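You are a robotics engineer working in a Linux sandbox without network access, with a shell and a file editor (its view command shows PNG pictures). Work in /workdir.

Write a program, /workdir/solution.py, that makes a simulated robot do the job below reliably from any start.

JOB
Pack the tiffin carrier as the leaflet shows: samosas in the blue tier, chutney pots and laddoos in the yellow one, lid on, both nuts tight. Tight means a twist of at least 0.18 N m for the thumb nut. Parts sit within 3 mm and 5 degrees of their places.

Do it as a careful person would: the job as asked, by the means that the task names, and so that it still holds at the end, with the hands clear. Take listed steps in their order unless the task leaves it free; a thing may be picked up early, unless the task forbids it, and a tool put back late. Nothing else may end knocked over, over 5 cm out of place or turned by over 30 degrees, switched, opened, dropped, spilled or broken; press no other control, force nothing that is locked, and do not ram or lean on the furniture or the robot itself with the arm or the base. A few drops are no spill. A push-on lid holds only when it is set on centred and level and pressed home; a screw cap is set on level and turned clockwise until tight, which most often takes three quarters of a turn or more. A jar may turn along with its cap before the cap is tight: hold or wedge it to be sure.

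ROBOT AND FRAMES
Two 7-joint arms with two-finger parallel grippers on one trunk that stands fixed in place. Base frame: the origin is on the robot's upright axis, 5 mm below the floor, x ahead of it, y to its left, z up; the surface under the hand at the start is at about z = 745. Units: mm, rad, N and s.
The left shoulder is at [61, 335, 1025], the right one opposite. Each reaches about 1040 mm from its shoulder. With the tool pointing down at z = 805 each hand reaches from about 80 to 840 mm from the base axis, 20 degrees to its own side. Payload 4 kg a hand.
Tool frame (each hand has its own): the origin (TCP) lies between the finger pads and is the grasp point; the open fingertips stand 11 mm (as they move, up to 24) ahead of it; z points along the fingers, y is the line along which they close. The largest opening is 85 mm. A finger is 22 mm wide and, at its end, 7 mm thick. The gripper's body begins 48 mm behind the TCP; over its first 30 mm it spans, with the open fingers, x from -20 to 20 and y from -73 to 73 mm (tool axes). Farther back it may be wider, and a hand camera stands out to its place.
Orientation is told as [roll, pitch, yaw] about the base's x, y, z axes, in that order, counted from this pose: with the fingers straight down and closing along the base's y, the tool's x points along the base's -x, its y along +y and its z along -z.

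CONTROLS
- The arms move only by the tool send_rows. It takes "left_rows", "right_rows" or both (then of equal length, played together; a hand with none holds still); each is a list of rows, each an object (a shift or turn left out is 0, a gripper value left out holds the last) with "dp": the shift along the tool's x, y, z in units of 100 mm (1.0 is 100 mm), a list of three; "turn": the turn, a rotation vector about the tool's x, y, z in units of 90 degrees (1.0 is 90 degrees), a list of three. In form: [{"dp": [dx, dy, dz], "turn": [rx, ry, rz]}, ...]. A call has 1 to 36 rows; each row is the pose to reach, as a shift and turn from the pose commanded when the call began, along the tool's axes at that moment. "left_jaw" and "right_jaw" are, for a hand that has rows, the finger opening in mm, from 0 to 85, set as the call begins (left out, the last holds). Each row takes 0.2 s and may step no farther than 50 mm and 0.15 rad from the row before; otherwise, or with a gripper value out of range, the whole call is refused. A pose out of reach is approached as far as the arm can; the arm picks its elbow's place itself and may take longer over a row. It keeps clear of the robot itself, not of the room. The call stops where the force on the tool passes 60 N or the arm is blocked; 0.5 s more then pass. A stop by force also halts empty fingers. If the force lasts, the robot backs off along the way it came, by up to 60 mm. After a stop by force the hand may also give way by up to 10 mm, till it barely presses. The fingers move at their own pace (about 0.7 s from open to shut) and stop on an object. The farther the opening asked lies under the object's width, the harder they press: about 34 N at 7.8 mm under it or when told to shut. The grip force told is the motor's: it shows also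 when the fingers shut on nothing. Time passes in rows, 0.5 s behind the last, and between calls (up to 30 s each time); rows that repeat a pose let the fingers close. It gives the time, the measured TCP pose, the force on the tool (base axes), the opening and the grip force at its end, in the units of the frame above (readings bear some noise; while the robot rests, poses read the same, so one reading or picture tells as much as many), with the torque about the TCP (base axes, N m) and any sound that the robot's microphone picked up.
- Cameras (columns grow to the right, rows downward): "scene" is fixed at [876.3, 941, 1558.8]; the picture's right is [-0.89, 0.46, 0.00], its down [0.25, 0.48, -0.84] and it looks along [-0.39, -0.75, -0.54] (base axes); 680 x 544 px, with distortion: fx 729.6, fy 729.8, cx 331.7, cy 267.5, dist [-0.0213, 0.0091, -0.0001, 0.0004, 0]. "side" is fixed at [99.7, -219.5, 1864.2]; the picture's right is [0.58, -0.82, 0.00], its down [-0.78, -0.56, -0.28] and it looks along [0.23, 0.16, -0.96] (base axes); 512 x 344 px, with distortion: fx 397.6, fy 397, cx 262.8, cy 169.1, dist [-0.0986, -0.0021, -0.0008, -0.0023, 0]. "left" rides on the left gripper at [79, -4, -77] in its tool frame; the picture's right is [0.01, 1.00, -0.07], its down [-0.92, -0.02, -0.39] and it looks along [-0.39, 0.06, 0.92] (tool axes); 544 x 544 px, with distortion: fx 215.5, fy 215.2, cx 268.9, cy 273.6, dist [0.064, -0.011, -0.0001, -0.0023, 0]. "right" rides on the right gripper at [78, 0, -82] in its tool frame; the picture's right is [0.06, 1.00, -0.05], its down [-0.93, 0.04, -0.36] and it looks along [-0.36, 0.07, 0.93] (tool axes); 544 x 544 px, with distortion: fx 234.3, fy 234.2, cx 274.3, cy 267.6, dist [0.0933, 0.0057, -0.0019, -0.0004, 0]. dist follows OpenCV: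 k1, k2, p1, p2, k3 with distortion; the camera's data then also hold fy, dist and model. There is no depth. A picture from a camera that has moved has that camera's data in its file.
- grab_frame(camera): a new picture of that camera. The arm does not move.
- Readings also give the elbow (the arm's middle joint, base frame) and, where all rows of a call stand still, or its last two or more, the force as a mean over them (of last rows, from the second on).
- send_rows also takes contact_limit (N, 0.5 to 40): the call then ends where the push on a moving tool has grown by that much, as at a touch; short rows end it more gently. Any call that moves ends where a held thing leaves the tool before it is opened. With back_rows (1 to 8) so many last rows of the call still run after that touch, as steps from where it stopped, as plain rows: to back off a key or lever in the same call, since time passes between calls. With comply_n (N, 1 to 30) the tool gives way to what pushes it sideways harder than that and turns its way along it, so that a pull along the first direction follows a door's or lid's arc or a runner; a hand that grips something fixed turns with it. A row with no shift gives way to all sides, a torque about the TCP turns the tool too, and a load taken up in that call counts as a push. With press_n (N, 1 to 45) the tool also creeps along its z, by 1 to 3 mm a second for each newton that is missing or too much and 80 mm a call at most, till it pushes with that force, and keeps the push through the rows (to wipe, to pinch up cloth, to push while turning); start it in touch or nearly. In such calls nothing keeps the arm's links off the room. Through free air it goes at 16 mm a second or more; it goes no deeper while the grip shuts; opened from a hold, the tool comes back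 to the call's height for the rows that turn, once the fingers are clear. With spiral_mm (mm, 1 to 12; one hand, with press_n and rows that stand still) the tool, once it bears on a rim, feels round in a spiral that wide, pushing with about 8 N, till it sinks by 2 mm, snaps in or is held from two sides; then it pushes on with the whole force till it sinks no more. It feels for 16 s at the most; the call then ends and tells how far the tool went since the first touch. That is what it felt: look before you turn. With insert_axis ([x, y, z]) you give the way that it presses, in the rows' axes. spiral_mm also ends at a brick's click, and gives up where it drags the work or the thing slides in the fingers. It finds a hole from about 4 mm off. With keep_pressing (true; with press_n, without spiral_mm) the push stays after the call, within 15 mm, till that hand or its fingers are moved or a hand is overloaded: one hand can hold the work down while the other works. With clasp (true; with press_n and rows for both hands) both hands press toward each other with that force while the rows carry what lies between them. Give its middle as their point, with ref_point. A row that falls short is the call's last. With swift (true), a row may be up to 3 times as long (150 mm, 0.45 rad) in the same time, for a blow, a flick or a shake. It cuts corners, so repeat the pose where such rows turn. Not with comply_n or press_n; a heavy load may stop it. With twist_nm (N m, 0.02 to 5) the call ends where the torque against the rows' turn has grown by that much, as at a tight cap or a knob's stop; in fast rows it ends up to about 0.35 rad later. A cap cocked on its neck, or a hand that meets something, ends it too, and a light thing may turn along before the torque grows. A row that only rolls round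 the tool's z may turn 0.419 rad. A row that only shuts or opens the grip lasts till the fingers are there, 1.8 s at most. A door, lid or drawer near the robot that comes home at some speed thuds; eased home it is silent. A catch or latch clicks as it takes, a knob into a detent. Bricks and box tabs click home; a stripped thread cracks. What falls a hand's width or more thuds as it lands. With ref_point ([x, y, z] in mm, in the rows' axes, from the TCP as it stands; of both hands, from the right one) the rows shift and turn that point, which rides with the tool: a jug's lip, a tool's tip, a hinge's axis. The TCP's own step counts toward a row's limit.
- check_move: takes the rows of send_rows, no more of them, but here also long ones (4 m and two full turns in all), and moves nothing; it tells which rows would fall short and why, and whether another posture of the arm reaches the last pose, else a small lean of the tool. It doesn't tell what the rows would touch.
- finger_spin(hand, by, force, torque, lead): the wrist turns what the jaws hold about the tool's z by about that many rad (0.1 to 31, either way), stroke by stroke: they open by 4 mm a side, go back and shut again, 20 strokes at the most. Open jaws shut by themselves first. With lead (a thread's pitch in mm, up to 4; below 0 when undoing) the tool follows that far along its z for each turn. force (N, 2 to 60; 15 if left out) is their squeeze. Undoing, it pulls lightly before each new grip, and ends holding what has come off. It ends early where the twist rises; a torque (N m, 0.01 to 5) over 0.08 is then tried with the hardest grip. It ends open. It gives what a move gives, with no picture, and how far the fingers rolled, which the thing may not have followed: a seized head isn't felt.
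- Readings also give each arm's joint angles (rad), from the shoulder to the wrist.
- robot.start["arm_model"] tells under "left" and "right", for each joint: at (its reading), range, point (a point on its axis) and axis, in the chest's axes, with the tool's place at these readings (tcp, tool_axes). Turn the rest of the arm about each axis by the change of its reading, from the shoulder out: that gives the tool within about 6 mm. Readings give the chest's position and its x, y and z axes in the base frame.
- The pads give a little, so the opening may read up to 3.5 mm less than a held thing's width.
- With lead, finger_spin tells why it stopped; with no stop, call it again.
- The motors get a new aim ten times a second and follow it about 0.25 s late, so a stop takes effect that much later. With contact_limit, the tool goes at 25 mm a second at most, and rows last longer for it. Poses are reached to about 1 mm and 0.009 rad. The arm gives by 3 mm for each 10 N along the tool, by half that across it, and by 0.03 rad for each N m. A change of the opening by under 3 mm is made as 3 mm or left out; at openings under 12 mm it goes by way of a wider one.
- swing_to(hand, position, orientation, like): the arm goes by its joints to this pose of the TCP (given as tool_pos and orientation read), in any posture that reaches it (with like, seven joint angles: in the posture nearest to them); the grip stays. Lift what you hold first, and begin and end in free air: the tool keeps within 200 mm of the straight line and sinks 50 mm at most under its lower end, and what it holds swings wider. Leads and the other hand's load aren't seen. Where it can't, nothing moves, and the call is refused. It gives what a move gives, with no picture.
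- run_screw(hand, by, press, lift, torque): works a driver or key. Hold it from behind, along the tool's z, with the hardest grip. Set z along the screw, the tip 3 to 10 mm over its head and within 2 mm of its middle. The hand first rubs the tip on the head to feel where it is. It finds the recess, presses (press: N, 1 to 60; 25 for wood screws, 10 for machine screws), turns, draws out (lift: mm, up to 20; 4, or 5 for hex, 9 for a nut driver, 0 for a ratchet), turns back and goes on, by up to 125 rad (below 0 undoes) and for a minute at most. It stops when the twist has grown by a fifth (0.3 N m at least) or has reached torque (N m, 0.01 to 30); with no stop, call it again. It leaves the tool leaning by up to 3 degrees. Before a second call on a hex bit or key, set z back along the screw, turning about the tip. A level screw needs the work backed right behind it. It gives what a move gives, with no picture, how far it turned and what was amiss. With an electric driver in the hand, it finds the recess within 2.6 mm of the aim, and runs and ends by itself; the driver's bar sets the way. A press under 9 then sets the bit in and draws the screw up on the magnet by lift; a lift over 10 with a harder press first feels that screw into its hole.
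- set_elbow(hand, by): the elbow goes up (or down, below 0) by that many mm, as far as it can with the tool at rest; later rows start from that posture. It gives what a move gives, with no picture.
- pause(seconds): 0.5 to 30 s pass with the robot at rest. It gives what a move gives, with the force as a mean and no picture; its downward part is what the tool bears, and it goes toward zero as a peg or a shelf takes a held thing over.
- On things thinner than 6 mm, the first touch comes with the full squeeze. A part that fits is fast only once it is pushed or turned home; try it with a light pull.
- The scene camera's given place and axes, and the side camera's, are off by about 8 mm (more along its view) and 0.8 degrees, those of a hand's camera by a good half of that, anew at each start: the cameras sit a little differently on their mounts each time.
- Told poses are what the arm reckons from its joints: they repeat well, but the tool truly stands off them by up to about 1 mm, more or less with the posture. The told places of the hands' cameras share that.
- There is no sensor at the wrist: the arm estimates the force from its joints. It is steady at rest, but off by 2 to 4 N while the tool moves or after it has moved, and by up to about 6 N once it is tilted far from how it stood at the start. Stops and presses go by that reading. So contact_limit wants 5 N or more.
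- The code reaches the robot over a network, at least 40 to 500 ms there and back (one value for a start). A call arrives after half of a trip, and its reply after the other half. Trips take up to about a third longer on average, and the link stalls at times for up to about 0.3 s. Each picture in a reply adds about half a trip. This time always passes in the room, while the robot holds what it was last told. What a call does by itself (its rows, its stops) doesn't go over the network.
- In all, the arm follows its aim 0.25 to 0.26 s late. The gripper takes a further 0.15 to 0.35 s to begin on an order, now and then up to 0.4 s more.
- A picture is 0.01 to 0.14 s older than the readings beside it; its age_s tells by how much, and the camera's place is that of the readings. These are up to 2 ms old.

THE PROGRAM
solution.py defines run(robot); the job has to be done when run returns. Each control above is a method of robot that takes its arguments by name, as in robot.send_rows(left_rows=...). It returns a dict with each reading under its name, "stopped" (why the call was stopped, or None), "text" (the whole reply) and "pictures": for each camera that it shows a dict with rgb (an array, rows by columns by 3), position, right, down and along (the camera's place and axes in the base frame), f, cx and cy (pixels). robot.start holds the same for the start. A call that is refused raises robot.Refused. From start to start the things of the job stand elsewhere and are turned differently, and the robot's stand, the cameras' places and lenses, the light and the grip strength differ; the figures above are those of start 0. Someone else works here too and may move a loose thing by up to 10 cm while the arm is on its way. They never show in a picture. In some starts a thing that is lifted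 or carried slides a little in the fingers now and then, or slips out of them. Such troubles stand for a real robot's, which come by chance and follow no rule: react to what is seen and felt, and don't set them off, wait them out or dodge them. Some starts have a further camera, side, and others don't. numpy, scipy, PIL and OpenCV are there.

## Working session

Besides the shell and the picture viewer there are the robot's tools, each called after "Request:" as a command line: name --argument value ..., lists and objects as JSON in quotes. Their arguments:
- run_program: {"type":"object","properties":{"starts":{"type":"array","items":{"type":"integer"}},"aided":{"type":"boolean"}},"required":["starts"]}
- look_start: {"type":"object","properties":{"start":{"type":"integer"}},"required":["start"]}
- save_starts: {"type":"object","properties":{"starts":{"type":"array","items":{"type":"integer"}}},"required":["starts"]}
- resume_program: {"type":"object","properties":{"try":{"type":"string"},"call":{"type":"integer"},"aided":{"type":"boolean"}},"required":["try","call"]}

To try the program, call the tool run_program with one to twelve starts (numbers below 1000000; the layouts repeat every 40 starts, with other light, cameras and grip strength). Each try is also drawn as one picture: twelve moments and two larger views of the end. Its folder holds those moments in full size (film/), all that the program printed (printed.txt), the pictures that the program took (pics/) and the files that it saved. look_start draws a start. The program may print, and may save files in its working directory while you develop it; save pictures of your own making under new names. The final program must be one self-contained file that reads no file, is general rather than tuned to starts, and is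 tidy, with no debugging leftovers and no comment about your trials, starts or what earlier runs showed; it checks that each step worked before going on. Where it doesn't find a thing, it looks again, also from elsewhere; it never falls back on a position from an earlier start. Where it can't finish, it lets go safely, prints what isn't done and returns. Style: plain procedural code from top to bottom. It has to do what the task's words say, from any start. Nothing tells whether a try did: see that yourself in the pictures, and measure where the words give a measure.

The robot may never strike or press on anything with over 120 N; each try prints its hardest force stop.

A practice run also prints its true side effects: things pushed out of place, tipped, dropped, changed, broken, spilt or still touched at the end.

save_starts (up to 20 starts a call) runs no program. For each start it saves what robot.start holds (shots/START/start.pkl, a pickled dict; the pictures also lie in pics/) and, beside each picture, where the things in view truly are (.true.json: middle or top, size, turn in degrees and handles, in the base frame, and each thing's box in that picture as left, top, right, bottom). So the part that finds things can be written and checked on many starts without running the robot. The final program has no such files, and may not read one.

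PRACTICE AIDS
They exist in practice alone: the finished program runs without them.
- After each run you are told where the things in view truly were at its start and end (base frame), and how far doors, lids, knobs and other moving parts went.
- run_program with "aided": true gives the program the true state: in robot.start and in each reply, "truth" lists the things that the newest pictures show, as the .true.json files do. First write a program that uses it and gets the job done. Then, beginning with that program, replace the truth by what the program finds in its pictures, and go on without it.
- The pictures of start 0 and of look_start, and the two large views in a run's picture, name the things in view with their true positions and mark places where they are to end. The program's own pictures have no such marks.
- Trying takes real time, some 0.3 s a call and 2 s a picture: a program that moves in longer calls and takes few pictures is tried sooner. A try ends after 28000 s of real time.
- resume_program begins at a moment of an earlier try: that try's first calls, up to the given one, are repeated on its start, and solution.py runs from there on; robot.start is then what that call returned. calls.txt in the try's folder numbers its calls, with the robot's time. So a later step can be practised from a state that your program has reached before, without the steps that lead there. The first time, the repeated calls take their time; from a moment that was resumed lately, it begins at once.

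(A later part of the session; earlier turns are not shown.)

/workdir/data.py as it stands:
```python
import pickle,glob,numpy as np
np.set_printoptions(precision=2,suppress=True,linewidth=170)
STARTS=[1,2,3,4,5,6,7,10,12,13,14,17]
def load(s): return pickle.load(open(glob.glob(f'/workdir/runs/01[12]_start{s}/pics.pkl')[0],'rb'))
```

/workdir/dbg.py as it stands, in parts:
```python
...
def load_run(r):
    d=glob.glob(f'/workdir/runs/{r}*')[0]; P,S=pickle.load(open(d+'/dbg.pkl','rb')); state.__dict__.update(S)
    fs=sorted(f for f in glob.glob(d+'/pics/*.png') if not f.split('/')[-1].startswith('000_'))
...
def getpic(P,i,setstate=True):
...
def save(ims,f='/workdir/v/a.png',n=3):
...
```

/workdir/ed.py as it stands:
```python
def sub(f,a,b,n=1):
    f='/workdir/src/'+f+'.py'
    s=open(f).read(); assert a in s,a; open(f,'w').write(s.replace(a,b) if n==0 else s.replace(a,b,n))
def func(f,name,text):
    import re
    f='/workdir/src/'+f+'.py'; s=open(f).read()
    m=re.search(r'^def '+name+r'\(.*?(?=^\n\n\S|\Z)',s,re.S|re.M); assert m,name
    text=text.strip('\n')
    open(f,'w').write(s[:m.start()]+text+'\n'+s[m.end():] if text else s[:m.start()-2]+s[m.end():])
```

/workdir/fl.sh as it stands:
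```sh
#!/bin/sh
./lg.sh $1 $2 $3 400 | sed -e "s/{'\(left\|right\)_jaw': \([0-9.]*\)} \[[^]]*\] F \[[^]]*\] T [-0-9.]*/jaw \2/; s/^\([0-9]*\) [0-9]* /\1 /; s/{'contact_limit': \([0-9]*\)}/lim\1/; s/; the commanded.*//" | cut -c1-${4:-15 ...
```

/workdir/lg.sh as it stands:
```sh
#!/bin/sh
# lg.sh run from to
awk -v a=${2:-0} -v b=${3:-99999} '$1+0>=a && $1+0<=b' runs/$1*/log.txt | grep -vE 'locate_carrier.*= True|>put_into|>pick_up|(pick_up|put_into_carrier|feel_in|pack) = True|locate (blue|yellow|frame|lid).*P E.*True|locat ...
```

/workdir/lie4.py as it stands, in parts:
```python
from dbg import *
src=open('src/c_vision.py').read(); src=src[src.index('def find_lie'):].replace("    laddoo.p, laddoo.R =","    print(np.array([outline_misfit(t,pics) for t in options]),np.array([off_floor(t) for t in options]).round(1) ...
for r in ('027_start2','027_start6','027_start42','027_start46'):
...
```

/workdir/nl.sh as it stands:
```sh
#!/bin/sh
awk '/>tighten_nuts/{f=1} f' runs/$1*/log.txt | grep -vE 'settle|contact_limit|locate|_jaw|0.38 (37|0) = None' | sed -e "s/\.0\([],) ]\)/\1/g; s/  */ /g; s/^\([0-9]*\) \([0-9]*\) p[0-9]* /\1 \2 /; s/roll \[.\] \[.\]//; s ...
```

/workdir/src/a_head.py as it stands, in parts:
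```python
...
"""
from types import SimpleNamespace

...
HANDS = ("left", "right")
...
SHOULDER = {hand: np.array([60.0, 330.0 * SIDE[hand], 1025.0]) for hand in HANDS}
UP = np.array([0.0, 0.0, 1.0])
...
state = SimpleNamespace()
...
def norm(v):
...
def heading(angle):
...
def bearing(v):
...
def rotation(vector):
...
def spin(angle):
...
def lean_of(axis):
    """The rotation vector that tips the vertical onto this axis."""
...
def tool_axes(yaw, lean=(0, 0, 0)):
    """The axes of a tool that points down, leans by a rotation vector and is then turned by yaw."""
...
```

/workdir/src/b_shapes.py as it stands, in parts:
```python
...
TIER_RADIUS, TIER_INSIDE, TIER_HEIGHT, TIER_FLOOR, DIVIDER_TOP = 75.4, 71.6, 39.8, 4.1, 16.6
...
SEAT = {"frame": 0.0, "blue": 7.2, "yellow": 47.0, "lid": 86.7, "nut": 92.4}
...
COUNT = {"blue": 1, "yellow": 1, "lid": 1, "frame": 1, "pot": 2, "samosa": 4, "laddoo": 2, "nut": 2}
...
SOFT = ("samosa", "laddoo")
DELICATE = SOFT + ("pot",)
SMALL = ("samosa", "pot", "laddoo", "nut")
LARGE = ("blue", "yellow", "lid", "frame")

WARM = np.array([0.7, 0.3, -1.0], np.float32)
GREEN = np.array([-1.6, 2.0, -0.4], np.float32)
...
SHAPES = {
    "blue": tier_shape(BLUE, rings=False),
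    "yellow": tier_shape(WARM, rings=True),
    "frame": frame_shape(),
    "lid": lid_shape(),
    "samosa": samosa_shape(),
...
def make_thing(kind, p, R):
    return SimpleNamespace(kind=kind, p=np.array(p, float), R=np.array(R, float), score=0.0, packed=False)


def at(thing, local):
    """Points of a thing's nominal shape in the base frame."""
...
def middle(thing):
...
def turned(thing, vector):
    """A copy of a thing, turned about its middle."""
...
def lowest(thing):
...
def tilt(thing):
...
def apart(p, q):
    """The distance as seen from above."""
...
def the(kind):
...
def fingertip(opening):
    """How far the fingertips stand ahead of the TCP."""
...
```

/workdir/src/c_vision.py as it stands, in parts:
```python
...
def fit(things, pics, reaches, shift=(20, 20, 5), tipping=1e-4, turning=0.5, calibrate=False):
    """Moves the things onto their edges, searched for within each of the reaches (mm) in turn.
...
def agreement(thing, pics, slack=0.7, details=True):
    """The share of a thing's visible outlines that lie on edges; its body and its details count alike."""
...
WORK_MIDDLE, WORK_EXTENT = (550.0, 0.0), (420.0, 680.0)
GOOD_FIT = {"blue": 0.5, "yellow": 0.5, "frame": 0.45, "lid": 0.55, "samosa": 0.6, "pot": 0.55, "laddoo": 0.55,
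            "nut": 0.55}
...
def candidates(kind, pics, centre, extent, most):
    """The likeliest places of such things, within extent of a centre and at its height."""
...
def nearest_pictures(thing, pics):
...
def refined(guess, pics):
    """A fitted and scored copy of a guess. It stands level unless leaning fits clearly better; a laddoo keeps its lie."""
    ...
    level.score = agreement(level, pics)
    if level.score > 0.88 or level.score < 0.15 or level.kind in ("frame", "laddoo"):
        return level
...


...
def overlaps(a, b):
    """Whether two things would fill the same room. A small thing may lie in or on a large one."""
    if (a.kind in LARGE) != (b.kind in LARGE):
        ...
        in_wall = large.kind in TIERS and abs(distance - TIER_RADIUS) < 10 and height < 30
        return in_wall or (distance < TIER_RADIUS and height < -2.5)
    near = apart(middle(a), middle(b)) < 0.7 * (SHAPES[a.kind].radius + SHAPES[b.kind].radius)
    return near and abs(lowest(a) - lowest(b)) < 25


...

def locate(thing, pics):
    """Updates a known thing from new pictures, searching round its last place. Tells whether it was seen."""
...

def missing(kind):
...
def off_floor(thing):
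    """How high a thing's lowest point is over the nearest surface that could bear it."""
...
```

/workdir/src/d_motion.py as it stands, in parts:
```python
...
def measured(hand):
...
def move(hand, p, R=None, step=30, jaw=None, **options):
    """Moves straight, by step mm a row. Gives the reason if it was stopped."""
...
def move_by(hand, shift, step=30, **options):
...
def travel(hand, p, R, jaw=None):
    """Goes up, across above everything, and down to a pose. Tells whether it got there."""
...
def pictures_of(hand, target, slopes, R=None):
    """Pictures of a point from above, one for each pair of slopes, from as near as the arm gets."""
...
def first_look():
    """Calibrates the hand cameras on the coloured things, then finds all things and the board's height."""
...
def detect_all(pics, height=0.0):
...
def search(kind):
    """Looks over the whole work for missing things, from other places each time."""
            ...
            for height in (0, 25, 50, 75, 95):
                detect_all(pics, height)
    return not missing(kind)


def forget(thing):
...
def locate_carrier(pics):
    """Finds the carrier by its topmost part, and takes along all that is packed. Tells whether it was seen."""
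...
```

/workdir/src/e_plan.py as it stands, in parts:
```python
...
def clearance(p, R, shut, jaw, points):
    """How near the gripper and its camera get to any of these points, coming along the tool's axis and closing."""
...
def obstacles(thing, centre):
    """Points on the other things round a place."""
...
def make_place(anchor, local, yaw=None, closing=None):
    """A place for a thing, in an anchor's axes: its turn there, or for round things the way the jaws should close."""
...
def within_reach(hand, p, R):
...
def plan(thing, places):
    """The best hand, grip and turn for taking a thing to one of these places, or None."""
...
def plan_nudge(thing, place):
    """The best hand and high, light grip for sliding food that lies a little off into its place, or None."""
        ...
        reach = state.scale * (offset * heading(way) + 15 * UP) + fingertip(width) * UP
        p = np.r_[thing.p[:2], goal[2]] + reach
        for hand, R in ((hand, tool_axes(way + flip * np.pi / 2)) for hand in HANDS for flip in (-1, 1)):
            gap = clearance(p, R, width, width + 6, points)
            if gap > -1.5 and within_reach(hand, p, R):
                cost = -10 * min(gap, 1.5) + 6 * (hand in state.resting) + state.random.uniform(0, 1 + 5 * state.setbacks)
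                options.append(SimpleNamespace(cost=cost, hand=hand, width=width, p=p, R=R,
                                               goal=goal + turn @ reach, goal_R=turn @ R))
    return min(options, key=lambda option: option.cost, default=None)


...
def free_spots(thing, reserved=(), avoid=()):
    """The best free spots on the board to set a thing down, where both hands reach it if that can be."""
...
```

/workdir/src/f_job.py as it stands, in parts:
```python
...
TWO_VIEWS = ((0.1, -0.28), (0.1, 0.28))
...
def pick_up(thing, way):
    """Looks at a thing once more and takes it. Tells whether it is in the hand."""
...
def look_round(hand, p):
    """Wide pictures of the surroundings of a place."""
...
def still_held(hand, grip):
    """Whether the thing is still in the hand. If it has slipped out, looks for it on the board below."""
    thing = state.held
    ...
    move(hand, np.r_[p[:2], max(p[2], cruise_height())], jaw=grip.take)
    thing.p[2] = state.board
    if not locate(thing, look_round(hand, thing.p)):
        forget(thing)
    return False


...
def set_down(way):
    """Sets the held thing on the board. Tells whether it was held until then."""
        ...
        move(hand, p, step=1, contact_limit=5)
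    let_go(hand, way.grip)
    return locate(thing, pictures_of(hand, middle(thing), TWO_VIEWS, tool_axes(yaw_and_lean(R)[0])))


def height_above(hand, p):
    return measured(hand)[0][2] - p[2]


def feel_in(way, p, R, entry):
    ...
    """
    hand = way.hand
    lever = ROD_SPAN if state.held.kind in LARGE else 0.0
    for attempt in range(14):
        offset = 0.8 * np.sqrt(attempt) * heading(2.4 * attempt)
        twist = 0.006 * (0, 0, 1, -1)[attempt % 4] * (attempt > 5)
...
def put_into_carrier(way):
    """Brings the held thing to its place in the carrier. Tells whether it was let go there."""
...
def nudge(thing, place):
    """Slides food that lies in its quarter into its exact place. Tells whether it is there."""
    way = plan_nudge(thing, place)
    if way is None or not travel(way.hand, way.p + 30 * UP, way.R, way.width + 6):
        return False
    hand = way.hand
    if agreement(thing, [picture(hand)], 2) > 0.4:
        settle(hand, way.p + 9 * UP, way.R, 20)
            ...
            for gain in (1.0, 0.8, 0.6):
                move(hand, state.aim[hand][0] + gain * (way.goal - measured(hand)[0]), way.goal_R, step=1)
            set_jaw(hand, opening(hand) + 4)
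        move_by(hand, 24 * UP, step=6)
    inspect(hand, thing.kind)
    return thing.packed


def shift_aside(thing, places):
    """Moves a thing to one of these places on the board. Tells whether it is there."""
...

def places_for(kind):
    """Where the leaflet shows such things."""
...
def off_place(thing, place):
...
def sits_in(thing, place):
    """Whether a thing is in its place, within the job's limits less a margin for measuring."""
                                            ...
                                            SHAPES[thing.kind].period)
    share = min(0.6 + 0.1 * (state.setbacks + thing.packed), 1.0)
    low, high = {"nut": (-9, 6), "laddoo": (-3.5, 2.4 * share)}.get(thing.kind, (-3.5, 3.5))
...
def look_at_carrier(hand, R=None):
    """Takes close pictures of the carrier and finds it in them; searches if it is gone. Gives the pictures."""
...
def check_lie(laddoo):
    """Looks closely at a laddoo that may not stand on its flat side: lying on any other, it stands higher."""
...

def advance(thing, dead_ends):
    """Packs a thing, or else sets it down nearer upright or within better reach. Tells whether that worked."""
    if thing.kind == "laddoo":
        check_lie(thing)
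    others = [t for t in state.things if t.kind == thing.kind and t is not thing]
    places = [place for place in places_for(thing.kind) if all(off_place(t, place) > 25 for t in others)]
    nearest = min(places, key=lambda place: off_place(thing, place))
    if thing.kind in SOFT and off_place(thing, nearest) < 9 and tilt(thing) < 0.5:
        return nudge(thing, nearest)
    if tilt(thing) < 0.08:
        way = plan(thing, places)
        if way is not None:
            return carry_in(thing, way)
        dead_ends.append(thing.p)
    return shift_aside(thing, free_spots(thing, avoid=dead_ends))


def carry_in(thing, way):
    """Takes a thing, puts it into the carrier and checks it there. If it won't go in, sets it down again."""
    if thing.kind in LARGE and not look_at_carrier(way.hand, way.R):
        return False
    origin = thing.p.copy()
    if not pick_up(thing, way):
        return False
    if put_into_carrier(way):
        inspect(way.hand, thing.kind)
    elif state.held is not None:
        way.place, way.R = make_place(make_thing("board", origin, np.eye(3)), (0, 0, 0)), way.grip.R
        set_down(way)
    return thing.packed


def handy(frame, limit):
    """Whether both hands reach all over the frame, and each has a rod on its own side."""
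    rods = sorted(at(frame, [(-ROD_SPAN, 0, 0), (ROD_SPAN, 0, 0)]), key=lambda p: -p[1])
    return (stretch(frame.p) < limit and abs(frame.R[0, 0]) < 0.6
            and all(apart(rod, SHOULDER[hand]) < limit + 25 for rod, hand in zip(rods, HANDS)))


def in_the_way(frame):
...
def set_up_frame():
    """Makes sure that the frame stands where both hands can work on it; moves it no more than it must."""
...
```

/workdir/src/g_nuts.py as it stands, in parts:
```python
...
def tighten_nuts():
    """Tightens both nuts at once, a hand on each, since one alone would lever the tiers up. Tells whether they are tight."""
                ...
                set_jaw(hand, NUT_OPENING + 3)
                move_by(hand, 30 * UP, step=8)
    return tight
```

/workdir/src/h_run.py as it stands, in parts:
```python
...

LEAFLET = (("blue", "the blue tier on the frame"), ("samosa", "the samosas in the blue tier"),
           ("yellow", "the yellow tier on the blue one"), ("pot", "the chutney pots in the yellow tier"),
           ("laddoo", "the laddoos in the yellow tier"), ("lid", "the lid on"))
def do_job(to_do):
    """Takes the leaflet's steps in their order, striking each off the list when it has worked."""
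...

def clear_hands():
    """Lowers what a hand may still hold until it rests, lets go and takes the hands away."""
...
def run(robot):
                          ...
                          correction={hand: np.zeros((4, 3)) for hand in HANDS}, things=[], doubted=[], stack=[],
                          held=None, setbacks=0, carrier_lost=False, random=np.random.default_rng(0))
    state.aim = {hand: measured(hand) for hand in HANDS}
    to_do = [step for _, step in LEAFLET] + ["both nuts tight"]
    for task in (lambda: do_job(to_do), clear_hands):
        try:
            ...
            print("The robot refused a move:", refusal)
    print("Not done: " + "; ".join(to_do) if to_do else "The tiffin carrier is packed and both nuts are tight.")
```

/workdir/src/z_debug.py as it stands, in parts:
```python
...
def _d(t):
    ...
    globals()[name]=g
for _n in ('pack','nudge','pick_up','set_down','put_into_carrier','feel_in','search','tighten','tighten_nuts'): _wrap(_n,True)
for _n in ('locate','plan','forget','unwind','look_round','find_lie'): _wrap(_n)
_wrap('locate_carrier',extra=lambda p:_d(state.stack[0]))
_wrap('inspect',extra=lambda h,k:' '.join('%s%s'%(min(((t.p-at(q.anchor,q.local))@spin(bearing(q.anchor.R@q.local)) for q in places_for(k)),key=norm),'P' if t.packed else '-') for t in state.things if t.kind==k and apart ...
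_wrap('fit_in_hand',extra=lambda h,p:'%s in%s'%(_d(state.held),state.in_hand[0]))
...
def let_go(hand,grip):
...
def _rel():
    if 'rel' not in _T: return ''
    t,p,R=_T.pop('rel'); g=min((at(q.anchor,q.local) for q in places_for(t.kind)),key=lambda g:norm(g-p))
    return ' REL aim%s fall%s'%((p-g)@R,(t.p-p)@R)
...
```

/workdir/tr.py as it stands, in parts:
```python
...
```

View /workdir/v/a.png

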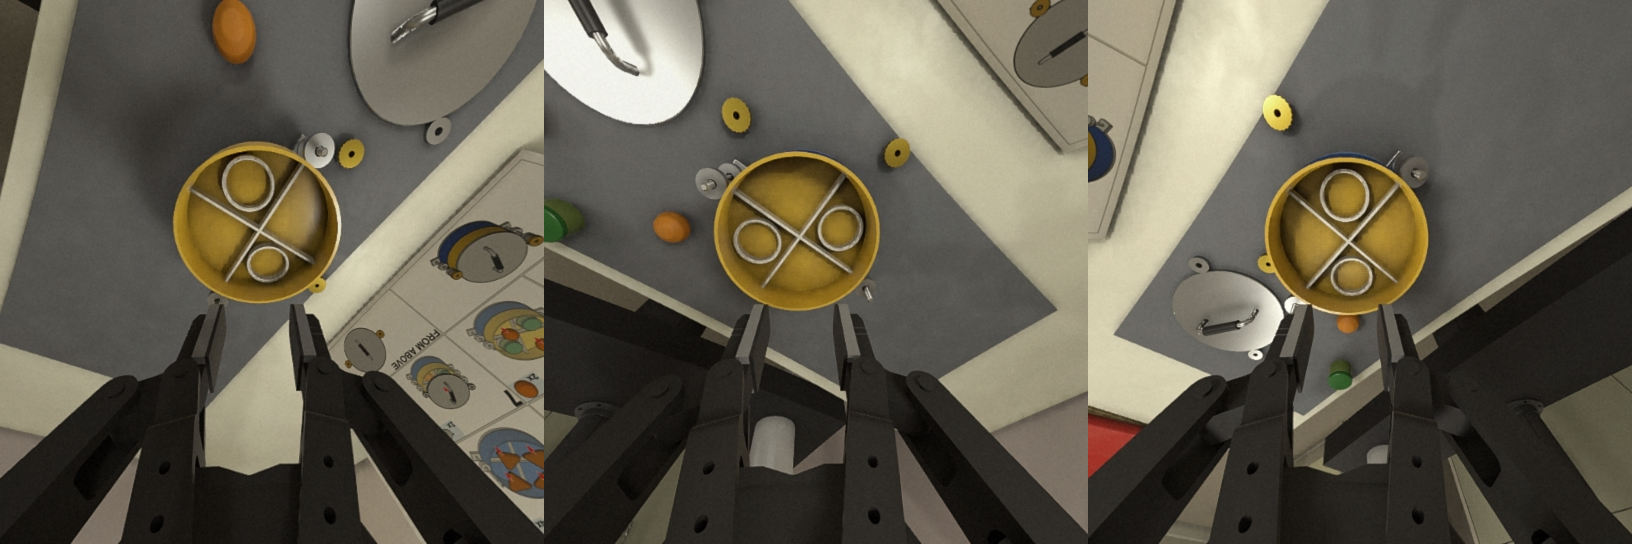

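```bash
cd /workdir && ./fl.sh 031_start1 186 330 170 | grep -v jaw | head -30; cat > t1.py <<'E'
from dbg import *
P=load_run('031_start1')
ims=[]
for i in (53,54,55):
    pic=getpic(P,i); ims.append(P[i-1]['rgb'][60:380,110:430])
print([ (q['name'],q['centre'],q['yaw'],q['tilt'],q['foot_top_z']) for q in P[54]['truth'] if 'tier' in q['name'] or 'frame' in q['name'] or 'samosa' in q['name']])
save([cv2.resize(i,None,fx=1.5,fy=1.5) for i in ims])
E
python3 t1.py; ls runs/031_start1; head -c 600 sim.py
```

```text
190 p50 close_gently right 46.1152563427698 = True 1.35 1.9
192 p51 fit_in_hand right [1] = True samosa[462.4 82.1 785.3] y88.9 t0.2 s0.79 E[0.4 0. 0.1 -0.1 0. ] in[1.1 -6.3 29.6]
193 p51 . r {} [497.9, 58.1, 929.3] F [0.6, 0.3, -0.2] T 0.06 w 45.8 0.0 heard: thud STOP 8 (right hand): the held thing left the tool
193 p51 SHORT right [538.5 34.8 929.2] [497.9 58.1 929.3] [3. 2. 337.8] [0.801, 0.745, 0.162, 1.138, -0.119, 1.267, -2.059] True 5.55
196 p53 fit_in_hand right [1] = True samosa[651.2 3.8 899.7] y49.7 t0.2 s0.12 E[30.6 65.9 131.5 -29.3 0. ] in[-0.4 -5.8 29.6]
203 p56 look_round right [651.2 3.8 755.5] = [3] 
203 p56 locate samosa[478.7 57.8 755. ] y58.6 t0.0 s0.93 E[-0.5 0.6 -1.2 0.6 0. ] [3] = True 
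203 p56 put_into_carrier = False 
203 p56 plan samosa[478.7 57.8 755. ] y58.6 t0.0 s0.93 E[-0.5 0.6 -1.2 0.6 0. ] [3] = way(right c67 samosa lean0.00 to blue[616.6 0. 768.1]) 
207 p58 locate samosa[479.2 57.9 755.3] y58.5 t0.0 s0.93 E[-0. 0.7 -0.9 0.5 0. ] [2] = True 
209 p58 . r lim6 [481.8, 63.0, 783.4] F [-0.1, 0.2, 1.0] T 0.12 w 59.1 0.1 
219 p58 close_gently right 46.1152563427698 = True 0.60 1.2
221 p59 fit_in_hand right [1] = True samosa[478.9 58.8 785. ] y57.0 t0.1 s0.87 E[-0.4 0.6 -0.2 -1. 2. ] in[0.5 -5.4 28.4]
227 p62 fit_in_hand right [1] = True samosa[650.4 3.3 900.9] y167.6 t0.2 s0.65 E[-0.8 -0.1 0.7 -2.4 2. ] in[0.5 -5. 28.4]
227 p62 fit_in_hand right [2] = True samosa[650.8 3.3 900.9] y167.6 t0.2 s0.77 E[-0.4 -0.2 0.7 -2.4 2. ] in[0.4 -5.4 28.4]
229 p63 fit_in_hand right [1] = True samosa[616.2 0.6 793.2] y169.6 t0.0 s0.96 E[-1.2 -0.8 -0. -2.4 2. ] in[-0. -5.8 28.4]
230 p63 settle right [610.5 1.2 815. ] 20 = None e[-0.1 0.1 -0.4] [-2. 0.2 4.2]
231 p63 . r lim5 [610.2, 1.1, 804.4] F [1.2, -0.4, 1.1] T 0.03 w 45.1 0.7 
237 p65 locate samosa[621. -61.1 767.4] y-160.5 t0.0 s0.92P E[0.4 0.9 -0.8 0.5 0. ] [2] = True 
237 p65 locate samosa[615.8 0.4 767.4] y170.3 t0.0 s0.92 E[-0.5 -0.1 -0.8 0.3 0. ] [2] = True 
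237 p65 inspect right samosa = None [-0.6 0.2 -0.7]P [-0.5 0.5 -0.7]P REL aim[0.2 0.5 -7.9] fall[-0. 0.2 8.6]
237 p65 plan samosa[492.7 157.7 755. ] y69.4 t0.0 s0.95 E[0.4 0.1 -1.2 0.4 0. ] [2] = way(right c61 samosa lean0.00 to blue[559.3 -66.5 768.1]) 
241 p67 locate samosa[492.9 157.7 755.6] y69.5 t0.0 s0.91 E[0.7 0.1 -0.6 0.5 0. ] [2] = True 
243 p67 . r lim6 [494.9, 162.8, 784.0] F [0.0, -0.9, -0.4] T 0.07 w 59.1 0.2 
258 p67 close_gently right 46.1152563427698 = True 0.85 0.5
260 p68 fit_in_hand right [1] = True samosa[491.8 158.6 785.2] y68.4 t0.1 s0.93 E[-0.4 1. 0. -1.6 2. ] in[0.9 -5.4 28.8]
265 p71 fit_in_hand right [1] = True samosa[511. -76.3 900.1] y-12.2 t0.2 s0.92 E[0.2 1.2 -0.1 -2.2 2. ] in[1.9 -6.1 28.8]
265 p71 fit_in_hand right [2] = True samosa[510.8 -76.4 900. ] y-12.3 t0.2 s0.93 E[-0. 1.1 -0.2 -2.3 2. ] in[1.8 -6.3 28.9]
267 p72 fit_in_hand right [1] = True samosa[558.8 -67. 793.1] y-10.4 t0.2 s0.02 E[-2. -26.9 14.9 -42.4 145. ] in[1.9 -6.2 28.9]
274 p75 look_round right [558.8 -67. 755.5] = [3] 
[('tiffin frame', [465.0, -166.0, 809.0], -82.0, 0, [755.0, 864.0]), ('blue tier', [466.0, -166.0, 783.0], 98.0, 0, [763.0, 804.0]), ('yellow tier', [551.0, 113.0, 775.0], 38.0, 0, [755.0, 796.0]), ('samosa', [342.0, -37.0, 766.0], -87.0, 0, [755.0, 776.0]), ('samosa', [495.0, -127.0, 777.0], -37.0, 0, [767.0, 788.0]), ('samosa', [501.0, -189.0, 777.0], -10.0, 0, [767.0, 788.0]), ('samosa', [332.0, -306.0, 766.0], -172.0, 0, [755.0, 776.0])]
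calls.txt
dbg.pkl
film
film.png
log.txt
pics
printed.txt
solution.py
state_120.pkl
state_92.pkl
from dev import *
import dev
from tr import truth
def setup(s):
    reset(); T=truth(s); fr=[q for q in T if 'frame' in q['name']][0]; state.scale=fr['size'][0]/192.6; state.board=fr['foot_top_z'][0]
    for q in T:
        k=NAMES.get(q['name'])
        if k:
            p=np.array([*q['centre'][:2],q['foot_top_z'][0]]); y=np.radians(q['yaw'])
            if k=='samosa': y+=np.pi/2; p-=5.65*heading(y)
            state.things.append(make_thing(k,p,spin(y)))
    state.__dict__.update(resting={'left'},setbacks=0,random=np.random.default_rng(0),stack=[],carrier_lost=False,back=max(t.p[0] for t i
```

View /workdir/v/a.png

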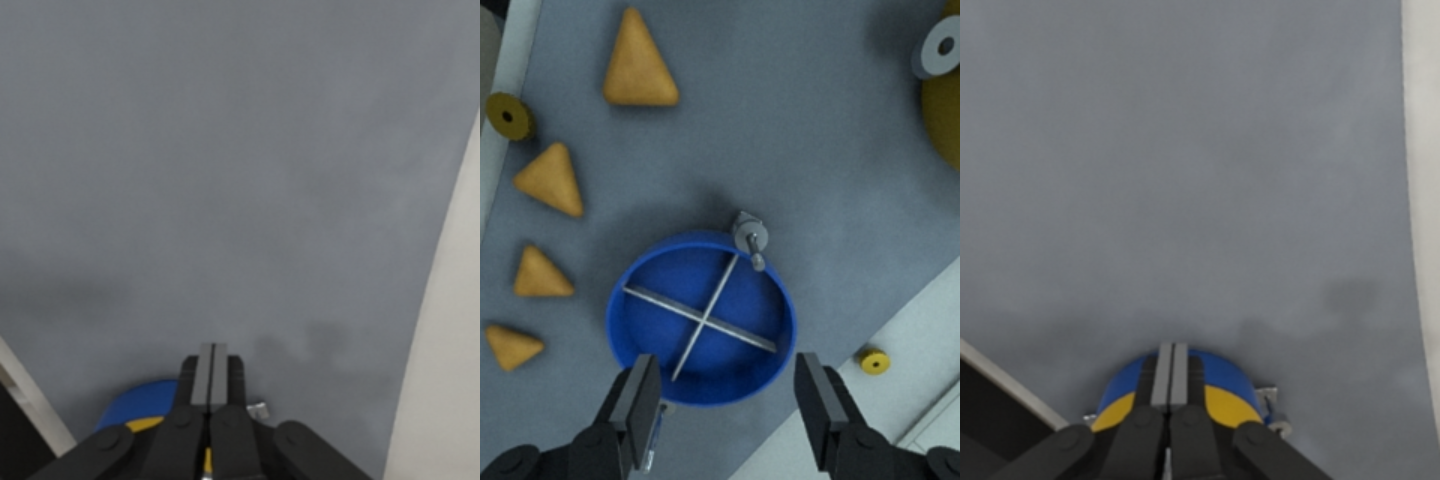

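```bash
cd /workdir && sed -i "s|d=glob.glob(f'/workdir/runs/{r}\*')\[0\]|d=sorted(glob.glob(f'/workdir/runs/{r}*'))[0]|" dbg.py && sed -i 's|runs/$1\*/log.txt|$(ls -d runs/$1* \| head -1)/log.txt|' lg.sh nl.sh && ./fl.sh 031_start1 268 430 170 | grep -v jaw | head -12; cat > t1.py <<'E'
from dbg import *
P=load_run('031_start1')
ims=[]
for i in (72,73,74):
    pic=getpic(P,i); ims.append(P[i-1]['rgb'][100:420,110:430])
print([ (q['name'],q['centre'],q['yaw'],q['tilt'],q['foot_top_z']) for q in P[73]['truth'] if 'blue' in q['name'] or 'samosa' in q['name']])
save([cv2.resize(i,None,fx=1.5,fy=1.5) for i in ims])
E
python3 t1.py
```

```text
274 p75 look_round right [558.8 -67. 755.5] = [3] 
274 p75 locate samosa[564.3 -44.6 776.3] y-22.8 t35.2 s0.94 E[1.2 -10.3 -3.9 -54.8 145. ] [3] = True 
274 p75 put_into_carrier = False 
274 p75 plan samosa[564.3 -44.6 776.3] y-22.8 t35.2 s0.94 E[1.2 -10.3 -3.9 -54.8 145. ] [8] = None 
274 p75 plan samosa[465.9 -210.9 755.5] y68.9 t0.0 s0.94 E[-0.4 0.5 -0.7 -0.1 0. ] [1] = way(right c72 samosa lean0.00 to blue[554.5 -4.6 767.8]) 
278 p77 locate samosa[465.7 -210.8 755.6] y68.8 t0.0 s0.96 E[-0.6 0.6 -0.6 -0.2 0. ] [2] = True 
280 p77 . r lim6 [467.6, -205.3, 783.6] F [-0.2, -0.2, 0.0] T 0.09 w 59.1 0.0 
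295 p77 close_gently right 46.1152563427698 = True 0.85 0.5
297 p78 fit_in_hand right [1] = True samosa[467.1 -212.3 785.8] y70.4 t0.2 s0.82 E[0.8 -0.9 0.6 1.4 2. ] in[1.6 6.5 28.3]
302 p81 fit_in_hand right [1] = True samosa[617.8 37.8 900.1] y21.7 t0.3 s0.74 E[-0.2 -0. 0.9 1.7 2. ] in[0.6 6.4 28.3]
302 p81 fit_in_hand right [2] = True samosa[617.8 37.3 900.1] y21.5 t0.3 s0.79 E[-0.1 -0.5 0.9 1.5 2. ] in[1.1 6.6 28.4]
304 p82 fit_in_hand right [1] = True samosa[554.3 -4.7 792.9] y19.5 t0.2 s0.86 E[0. -0.4 0.7 1.5 3. ] in[0.9 6.5 28.4]
[('blue tier', [588.0, -33.0, 785.0], -86.0, 0, [764.0, 805.0]), ('samosa', [620.0, 5.0, 779.0], -40.0, 0, [768.0, 790.0]), ('samosa', [561.0, -46.0, 789.0], -178.0, 145, [761.0, 816.0]), ('samosa', [615.0, -64.0, 779.0], 109.0, 0, [768.0, 790.0]), ('samosa', [470.0, -216.0, 767.0], -141.0, 0, [756.0, 778.0])]
```

View /workdir/v/a.png

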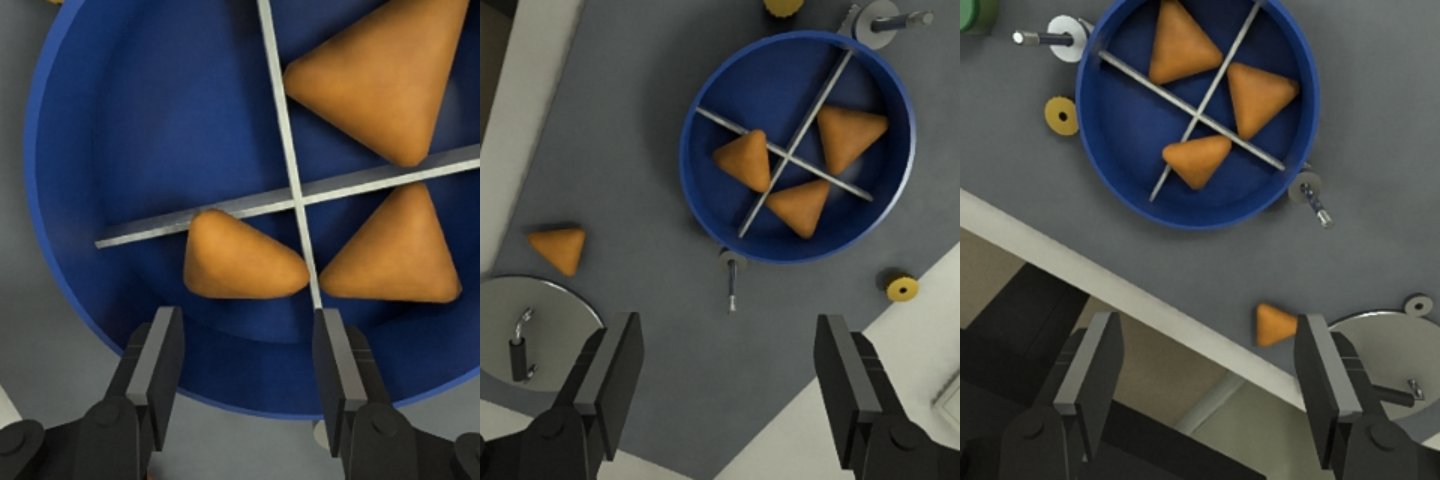

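```bash
cd /workdir && mkdir -p old/c6 && cp src/*.py old/c6/ && python3 - <<'E'
from ed import *
sub('b_shapes','''score=0.0, packed=False)''','''score=0.0, packed=False, tries=0)''')
sub('b_shapes','''LARGE = ("blue", "yellow", "lid", "frame")
''','''LARGE = ("blue", "yellow", "lid", "frame")
CONTENTS = {"frame": (), "blue": ("samosa",), "yellow": ("pot", "laddoo"), "lid": ("nut",)}
''')
sub('c_vision','''    if level.score > 0.88 or level.score < 0.15 or level.kind in ("frame", "laddoo"):''','''    if level.score > 0.88 or (level.score < 0.15 and tilt(guess) < 0.05) or level.kind in ("frame", "laddoo"):''')
sub('c_vision','''        return in_wall or (distance < TIER_RADIUS and height < -2.5)''','''        return not small.packed and (in_wall or (distance < TIER_RADIUS and height < -2.5))''')
sub('c_vision','''    return near and abs(lowest(a) - lowest(b)) < 25
''','''    if a.kind in LARGE and (a.packed or b.packed):
        return near and abs(a.p[2] - b.p[2]) < 4
    return near and abs(lowest(a) - lowest(b)) < (12 if a.packed or b.packed else 25)
''')
sub('c_vision','''A small thing may lie in or on a large one."""''','''A small thing may lie in a large one, and any on what is packed."""''')
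sub('c_vision','''def locate(thing, pics):''','''def leaning_at(kind, p, pics):
    """Fits a thing that leans steeply near p, in any way."""
    level = make_thing(kind, p, np.eye(3))
    near = nearest_pictures(level, pics)[:4]
    guesses = [turned(level, angle * heading(a)) for angle in (0.35, 0.8) for a in np.arange(6) * np.pi / 3]
    for guess in guesses:
        fit([guess], near, (16, 10, 6, 3), shift=(30, 30, 30), tipping=0.3)
    best = max(guesses, key=lambda t: agreement(t, near, 1.5, details=False))
    guesses = [turned(best, a * best.R[:, 2]) for a in np.arange(0, SHAPES[kind].period + 0.01, 0.06)]
    return refined(max(guesses, key=lambda t: agreement(t, near, 2.5)), pics)


def detect_leaning(kind, pics):
    """Adds a missing thing that has fallen against something, if the pictures show it."""
    places = [p for height in (15, 50, 85)
              for p in candidates(kind, pics, np.array([*WORK_MIDDLE, state.board + height]), WORK_EXTENT, 2 + 2 * COUNT[kind])]
    found = [leaning_at(kind, p, pics) for p in places if not any(overlaps(make_thing(kind, p, np.eye(3)), t) for t in state.things)]
    found = [t for t in found if t.score > GOOD_FIT[kind] and not any(overlaps(t, other) for other in state.things)]
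    if found:
        state.things.append(max(found, key=credit))


def locate(thing, pics):''')
sub('d_motion','''                detect_all(pics, height)
''','''                detect_all(pics, height)
            if missing(kind) and pics:
                detect_leaning(kind, pics)
''')

sub('e_plan','''        p = np.r_[thing.p[:2], goal[2]] + reach
        for hand, R in ((hand, tool_axes(way + flip * np.pi / 2)) for hand in HANDS for flip in (-1, 1)):
            gap = clearance(p, R, width, width + 6, points)
            if gap > -1.5 and within_reach(hand, p, R):
''','''        p = np.r_[thing.p[:2], goal[2]] + reach
        for hand, R in ((hand, tool_axes(way + flip * np.pi / 2)) for hand in HANDS for flip in (-1, 1)):
            ends = [(p, R), (goal + turn @ reach, turn @ R)]
            gap = min(clearance(*end, width, width + 6, points) for end in ends)
            if gap > -1.5 and all(within_reach(hand, *end) for end in ends):
''')
sub('e_plan','''                options.append(SimpleNamespace(cost=cost, hand=hand, width=width, p=p, R=R,
                                               goal=goal + turn @ reach, goal_R=turn @ R))
    return min(options, key=lambda option: option.cost, default=None)
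''','''                options.append(SimpleNamespace(cost=cost, hand=hand, width=width, p=p, R=R, goal=ends[1]))
    return min(options, key=lambda option: option.cost, default=None)


def plan_push(thing, place):
    """The best hand and line for the shut fingers to push food that has fallen into a tier towards its place, or None."""
    points, own = obstacles(thing, thing.p), at(thing, SHAPES[thing.kind].surface)
    shift = (at(place.anchor, place.local) - middle(thing)) * [1, 1, 0]
    centre = np.r_[middle(thing)[:2], at(place.anchor, DIVIDER_TOP * UP)[2] + fingertip(0)]
    options = []
    for swerve, lift, quarter in product((0, -0.4, 0.4, -0.8, 0.8, -1.1, 1.1), (3, 7, 11), range(4)):
        way = heading(bearing(shift) + swerve)
        R = tool_axes(bearing(way) + quarter * np.pi / 2)
        starts = [centre + lift * UP - back * way for back in range(50, 10, -1)]
        p = next((p - 3 * way for p in starts if clearance(p, R, 0, 0, own) < 0), None)
        if p is not None and clearance(p, R, 0, 0, points) > 1:
            length = 3 + max(norm(shift) * np.cos(swerve), 3)
            cost = 20 * abs(swerve) + lift + 8 * (quarter % 2 == 0) + state.random.uniform(0, 1 + 5 * state.setbacks)
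            options += [SimpleNamespace(cost=cost + 6 * (hand in state.resting), hand=hand, p=p, R=R, shift=length * way)
                        for hand in HANDS if within_reach(hand, p, R) and clearance(p + length * way, R, 0, 0, points) > 0]
    return min(options, key=lambda option: option.cost, default=None)
''')
sub('a_head','from types import','from itertools import product\nfrom types import')

sub('f_job','''        move_by(hand, 30 * UP, step=8)
        return still_held''','''        levelling = -lean_of(thing.R[:, 2]) * (thing.kind in LARGE and tilt(thing) < 0.2)
        move(hand, state.aim[hand][0] + 30 * UP, rotation(levelling) @ state.aim[hand][1], step=8)
        return still_held''')
sub('f_job','''If it has slipped out, looks for it on the board below."""''','''If it has slipped out, looks for it below."""''')
sub('f_job','''    thing.p[2] = state.board
    if not locate(thing, look_round(hand, thing.p)):
        forget(thing)
    return False
''','''    pics = look_round(hand, thing.p)
    for height in (0, 25, 50, 75, 95):
        thing.p[2] = state.board + height
        if locate(thing, pics):
            return False
    forget(thing)
    if pics:
        detect_leaning(thing.kind, pics)
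    return False
''')
sub('f_job','''    let_go(hand, way.grip)
    return True


def nudge(thing, place):''','''    let_go(hand, way.grip)
    if thing.kind in SOFT:
        thing.p[2] = at(top, TIER_FLOOR * UP)[2]
    return True


def nudge(thing, way):''')
sub('f_job','''    way = plan_nudge(thing, place)
    if way is None or not travel(way.hand, way.p + 30 * UP, way.R, way.width + 6):
        return False
    hand = way.hand
''','''    hand = way.hand
    if not travel(hand, way.p + 30 * UP, way.R, way.width + 6):
        return False
''')
sub('f_job','(way.goal - measured(hand)[0]), way.goal_R, step=1)','(way.goal[0] - measured(hand)[0]), way.goal[1], step=1)')
sub('f_job','''    inspect(hand, thing.kind)
    return thing.packed
''','''    inspect(hand)
    return thing.packed


def push(thing, way):
    """Pushes food that can't be gripped in its tier towards its place. Tells whether it is there."""
    hand = way.hand
    if not travel(hand, way.p + 35 * UP, way.R, 0):
        return False
    if not move(hand, way.p, step=2, contact_limit=5):
        move_by(hand, way.shift, step=1.5, contact_limit=5)
        move_by(hand, -2 * way.shift / norm(way.shift))
    move_by(hand, 35 * UP, step=6)
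    inspect(hand)
    return thing.packed
''')
sub('f_job','share = min(0.6 + 0.1 * (state.setbacks + thing.packed), 1.0)','share = np.clip(0.5 + 0.1 * (thing.tries + thing.packed), 0.6, 1.0)')
func('f_job','inspect','''def inspect_part(hand, part):
    """Looks whether a tier or the lid sits in its place, and notes it if so."""
    pics = pictures_of(hand, middle(part), TWO_VIEWS)
    if locate(part, pics):
        frame = make_thing("frame", np.r_[part.p[:2], the("frame").p[2]], spin(bearing(part.R[:, 0])))
        on_the_rods = apart(frame.p, the("frame").p) < 8 and abs(frame.R[:, 0] @ the("frame").R[:, 1]) < 0.08
        if on_the_rods and sits_in(part, make_place(frame, SEAT[part.kind] * UP, 0.0)):
            part.packed, part.R = True, frame.R
            state.stack.append(part)
            locate_carrier(pics)


def inspect(hand, R=None):
    """Looks into the carrier and notes which of the things in view sit in their places. Tells whether it was seen."""
    pics = look_at_carrier(hand, R)
    for thing in state.things:
        if thing.kind in CONTENTS[state.stack[-1].kind] and apart(thing.p, the("frame").p) < 100 and locate(thing, pics):
            thing.packed = any(sits_in(thing, place) for place in places_for(thing.kind))
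    return bool(pics)


def nearest_hand(thing):
    return min(HANDS, key=lambda hand: apart(SHOULDER[hand], thing.p))
''')
func('f_job','pack','''def open_steps():
    """The kinds of things that are still to be packed, in the leaflet's order."""
    return [kind for kind in LEAFLET if sum(t.packed for t in state.things if t.kind == kind) < COUNT[kind]]


def pack(kind):
    """Puts things of a kind into their places till all are there or an earlier step needs mending. False if it is stuck."""
    state.setbacks = 0
    dead_ends = []
    for _ in range(4 * COUNT[kind] + 14):
        if state.carrier_lost:
            look_at_carrier(nearest_hand(the("frame")))
        if open_steps()[:1] != [kind]:
            return True
        loose = [t for t in state.things if t.kind == kind and not t.packed]
        if not loose:
            unseen = missing(kind)
            if not search(kind) and missing(kind) == unseen:
                return False
            continue
        loose.sort(key=lambda t: apart(t.p, the("frame").p))
        thing = loose[state.setbacks // 4 % len(loose)]
        state.setbacks = 0 if advance(thing, dead_ends) else state.setbacks + 1
        if state.setbacks % 4 == 3 and apart(thing.p, the("frame").p) > 100:
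            state.doubted.append(thing)
            forget(thing)
            search(kind)
    return False
''')
func('f_job','advance','''def advance(thing, dead_ends):
    """Packs a thing, or else sets it down nearer upright or within better reach. Tells whether that worked."""
    if thing.kind == "laddoo":
        check_lie(thing)
    others = [t for t in state.things if t.kind == thing.kind and t is not thing]
    places = [place for place in places_for(thing.kind) if all(off_place(t, place) > 25 for t in others)]
    distance = apart(thing.p, the("frame").p)
    if thing.kind in DELICATE and distance < TIER_INSIDE:
        return mend(thing, places)
    if thing.kind in LARGE and distance < 8 and tilt(thing) < 0.05:
        inspect_part(nearest_hand(thing), thing)
    if thing.packed:
        return True
    if tilt(thing) < 0.08 and not (thing.kind in LARGE and distance < 130):
        way = plan(thing, places)
        if way is not None:
            return carry_in(thing, way)
        dead_ends.append(thing.p)
    return shift_aside(thing, free_spots(thing, avoid=dead_ends))


def mend(thing, places):
    """Deals with food that lies amiss in its tier: slides it, takes it out again or pushes it. Tells whether that worked."""
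    place = min(places, key=lambda place: off_place(thing, place))
    if thing.kind in SOFT and off_place(thing, place) < 14 and tilt(thing) < 0.2 and abs(off_floor(thing)) < 4:
        way = plan_nudge(thing, place)
        if way is not None:
            thing.tries += 1
            return nudge(thing, way)
    way = plan(thing, free_spots(thing))
    if way is None and thing.kind == "laddoo":
        ball = turned(thing, -lean_of(thing.R[:, 2]))
        thing.p, thing.R = ball.p, ball.R
        way = plan(thing, free_spots(thing))
    if way is not None and state.setbacks % 4 < 3:
        return pick_up(thing, way) and set_down(way)
    way = plan_push(thing, place)
    return way is not None and push(thing, way)
''')
func('f_job','carry_in','''def carry_in(thing, way):
    """Takes a thing, puts it into the carrier and checks it there. If it won't go in, sets it down again.

    Before a tier or the lid covers food, that is checked once more.
    """
    if thing.kind in LARGE and not (inspect(way.hand, way.R) and open_steps()[0] == thing.kind):
        return False
    origin = thing.p.copy()
    if not pick_up(thing, way):
        return False
    if put_into_carrier(way):
        thing.tries += 1
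        if thing.kind in LARGE:
            inspect_part(way.hand, thing)
        else:
            inspect(way.hand)
    elif state.held is not None:
        way.place, way.R = make_place(make_thing("board", origin, np.eye(3)), (0, 0, 0)), way.grip.R
        set_down(way)
    return thing.packed
''')
sub('f_job','''def places_for(kind):''','''LEAFLET = {"blue": "the blue tier on the frame", "samosa": "the samosas in the blue tier",
           "yellow": "the yellow tier on the blue one", "pot": "the chutney pots in the yellow tier",
           "laddoo": "the laddoos in the yellow tier", "lid": "the lid on", "nut": "the nuts on their rods"}


def places_for(kind):''')
s=open('src/h_run.py').read()
a=s.index('LEAFLET = '); b=s.index('def clear_hands')
s=s[:a]+'''def do_job():
    """Takes the leaflet's steps in their order, going back to one that has come undone."""
    first_look()
    if not set_up_frame():
        return
    for _ in range(24):
        if not open_steps():
            state.tight = tighten_nuts()
        if not open_steps() or not pack(open_steps()[0]):
            return


'''+s[b:]
s=s.replace('''    to_do = [step for _, step in LEAFLET] + ["both nuts tight"]
    for task in (lambda: do_job(to_do), clear_hands):''','''    for task in (do_job, clear_hands):''').replace('carrier_lost=False, random','carrier_lost=False, tight=False, random')
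s=s.replace('''    print("Not done''','''    to_do = [LEAFLET[kind] for kind in open_steps()] + ["both nuts tight"] * (not state.tight)
    print("Not done''')
open('src/h_run.py','w').write(s)
sub('z_debug',"""_wrap('inspect',extra=lambda h,k:' '.join('%s%s'%(min(((t.p-at(q.anchor,q.local))@spin(bearing(q.anchor.R@q.local)) for q in places_for(k)),key=norm),'P' if t.packed else '-') for t in state.things if t.kind==k and""","""_wrap('inspect',extra=lambda h,R=None:' '.join('%s%s'%(min(((t.p-at(q.anchor,q.local))@spin(bearing(q.anchor.R@q.local)) for q in places_for(t.kind)),key=norm),'P' if t.packed else '-') for t in state.things if t.kind in CONTENTS[state.stack[-1].kind] and""")
sub('z_debug',"'pack','nudge',","'pack','nudge','push',")
sub('z_debug',"'locate','plan',","'locate','plan','plan_push','plan_nudge','inspect_part',")
sub('z_debug',"_wrap('locate_carrier'","_wrap('detect_leaning',extra=lambda k,p:_d(state.things[-1]))\n_wrap('locate_carrier'")
sub('z_debug',"    t,p,R=_T.pop('rel');","    if _T['rel'][0].kind=='frame': return ''\n    t,p,R=_T.pop('rel');")
E
grep -n "overlaps" src/c_vision.py; sed -n '/^def overlaps/,/^def sightings/p' src/c_vision.py; ls shots; cat dev.py | head -30; nproc
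```

```text
287:def overlaps(a, b):
304:        if not any(overlaps(make_thing(kind, p, np.eye(3)), t) for t in others):
310:    return [thing for thing in found if not any(overlaps(thing, t) for t in others)]
324:        if missing(thing.kind) and not any(overlaps(thing, t) for t in state.things):
344:    found = [leaning_at(kind, p, pics) for p in places if not any(overlaps(make_thing(kind, p, np.eye(3)), t) for t in state.things)]
345:    found = [t for t in found if t.score > GOOD_FIT[kind] and not any(overlaps(t, other) for other in state.things)]
def overlaps(a, b):
    """Whether two things would fill the same room. A small thing may lie in a large one, and any on what is packed."""
    if (a.kind in LARGE) != (b.kind in LARGE):
        small, large = (b, a) if a.kind in LARGE else (a, b)
        distance, height = apart(small.p, large.p), small.p[2] - large.p[2]
        in_wall = large.kind in TIERS and abs(distance - TIER_RADIUS) < 10 and height < 30
        return not small.packed and (in_wall or (distance < TIER_RADIUS and height < -2.5))
    near = apart(middle(a), middle(b)) < 0.7 * (SHAPES[a.kind].radius + SHAPES[b.kind].radius)
    if a.kind in LARGE and (a.packed or b.packed):
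        return near and abs(a.p[2] - b.p[2]) < 4
    return near and abs(lowest(a) - lowest(b)) < (12 if a.packed or b.packed else 25)


def sightings(kind, pics, centre, extent, most, others):
0
1
10
11
12
13
14
15
16
17
18
19
2
3
4
5
6
7
8
9
from data import *
import time,sys
from mont import mont
for f in sorted(glob.glob('/workdir/src/[a-y]_*.py')): exec(compile(open(f).read(),f,'exec'))
NAMES={'tiffin frame':'frame','blue tier':'blue','yellow tier':'yellow','samosa':'samosa','chutney pot':'pot','laddoo':'laddoo','tiffin lid':'lid','thumb nut':'nut'}
def reset():
    state.__dict__.update(white={},correction={h:np.zeros((4,3)) for h in HANDS},scale=1.02,board=750.,things=[],doubted=[],held=None)
def mk(c):
    p=make_picture(c['hand'],c,c['tool'],c['jaw']); p.name=c.get('name'); return p
def err(t,T):
    H={'frame':105.6,'lid':39}.get(t.kind,SHAPES[t.kind].height)
    c=at(t,[5.6 if t.kind=='samosa' else 0,0,H/2]); best=None
    for q in T:
        if NAMES.get(q['name'])!=t.kind: continue
        cc=np.array(q['centre'],float); y=np.radians(q['yaw']); c=at(t,[0,0,H/2])
        if t.kind=='samosa': y+=np.pi/2; cc-=5.65*state.scale*heading(y)
        per=SHAPES[t.kind].period
        e=np.r_[c-cc,np.degrees(wrap(bearing(t.R[:,0])-y,per)) if per else 0,np.degrees(tilt(t)),q['tilt']]
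        if best is None or norm(e[:3])<norm(best[:3]): best=e
    return best if best is not None else np.full(6,999.)
def draw(pic,things,z=1,crop=None,reach=1.5):
    im=pic.data['rgb'].copy(); im[pic.free==0]=im[pic.free==0]//2+np.uint8([40,0,0])
    im=cv2.resize(im,None,fx=z,fy=z,interpolation=cv2.INTER_CUBIC)
    for t in things:
        P,n,k,o,f=find_edges(t,pic,reach)
        for (u,v),ff,oo in zip((project(pic,P)+.5)*z-.5,f,o):
            cv2.circle(im,(int(round(u)),int(round(v))),0 if z<2 else 1,(0,255,0) if ff and abs(oo)<.8 else (255,0,255),-1)
    if crop:
        u,v=(project(pic,middle(things[0]))+.5)*z; im=cv2.getRectSubPix(im,(crop,crop),(float(int(u))+.5,float(int(v))+.5))
    return im
2
```

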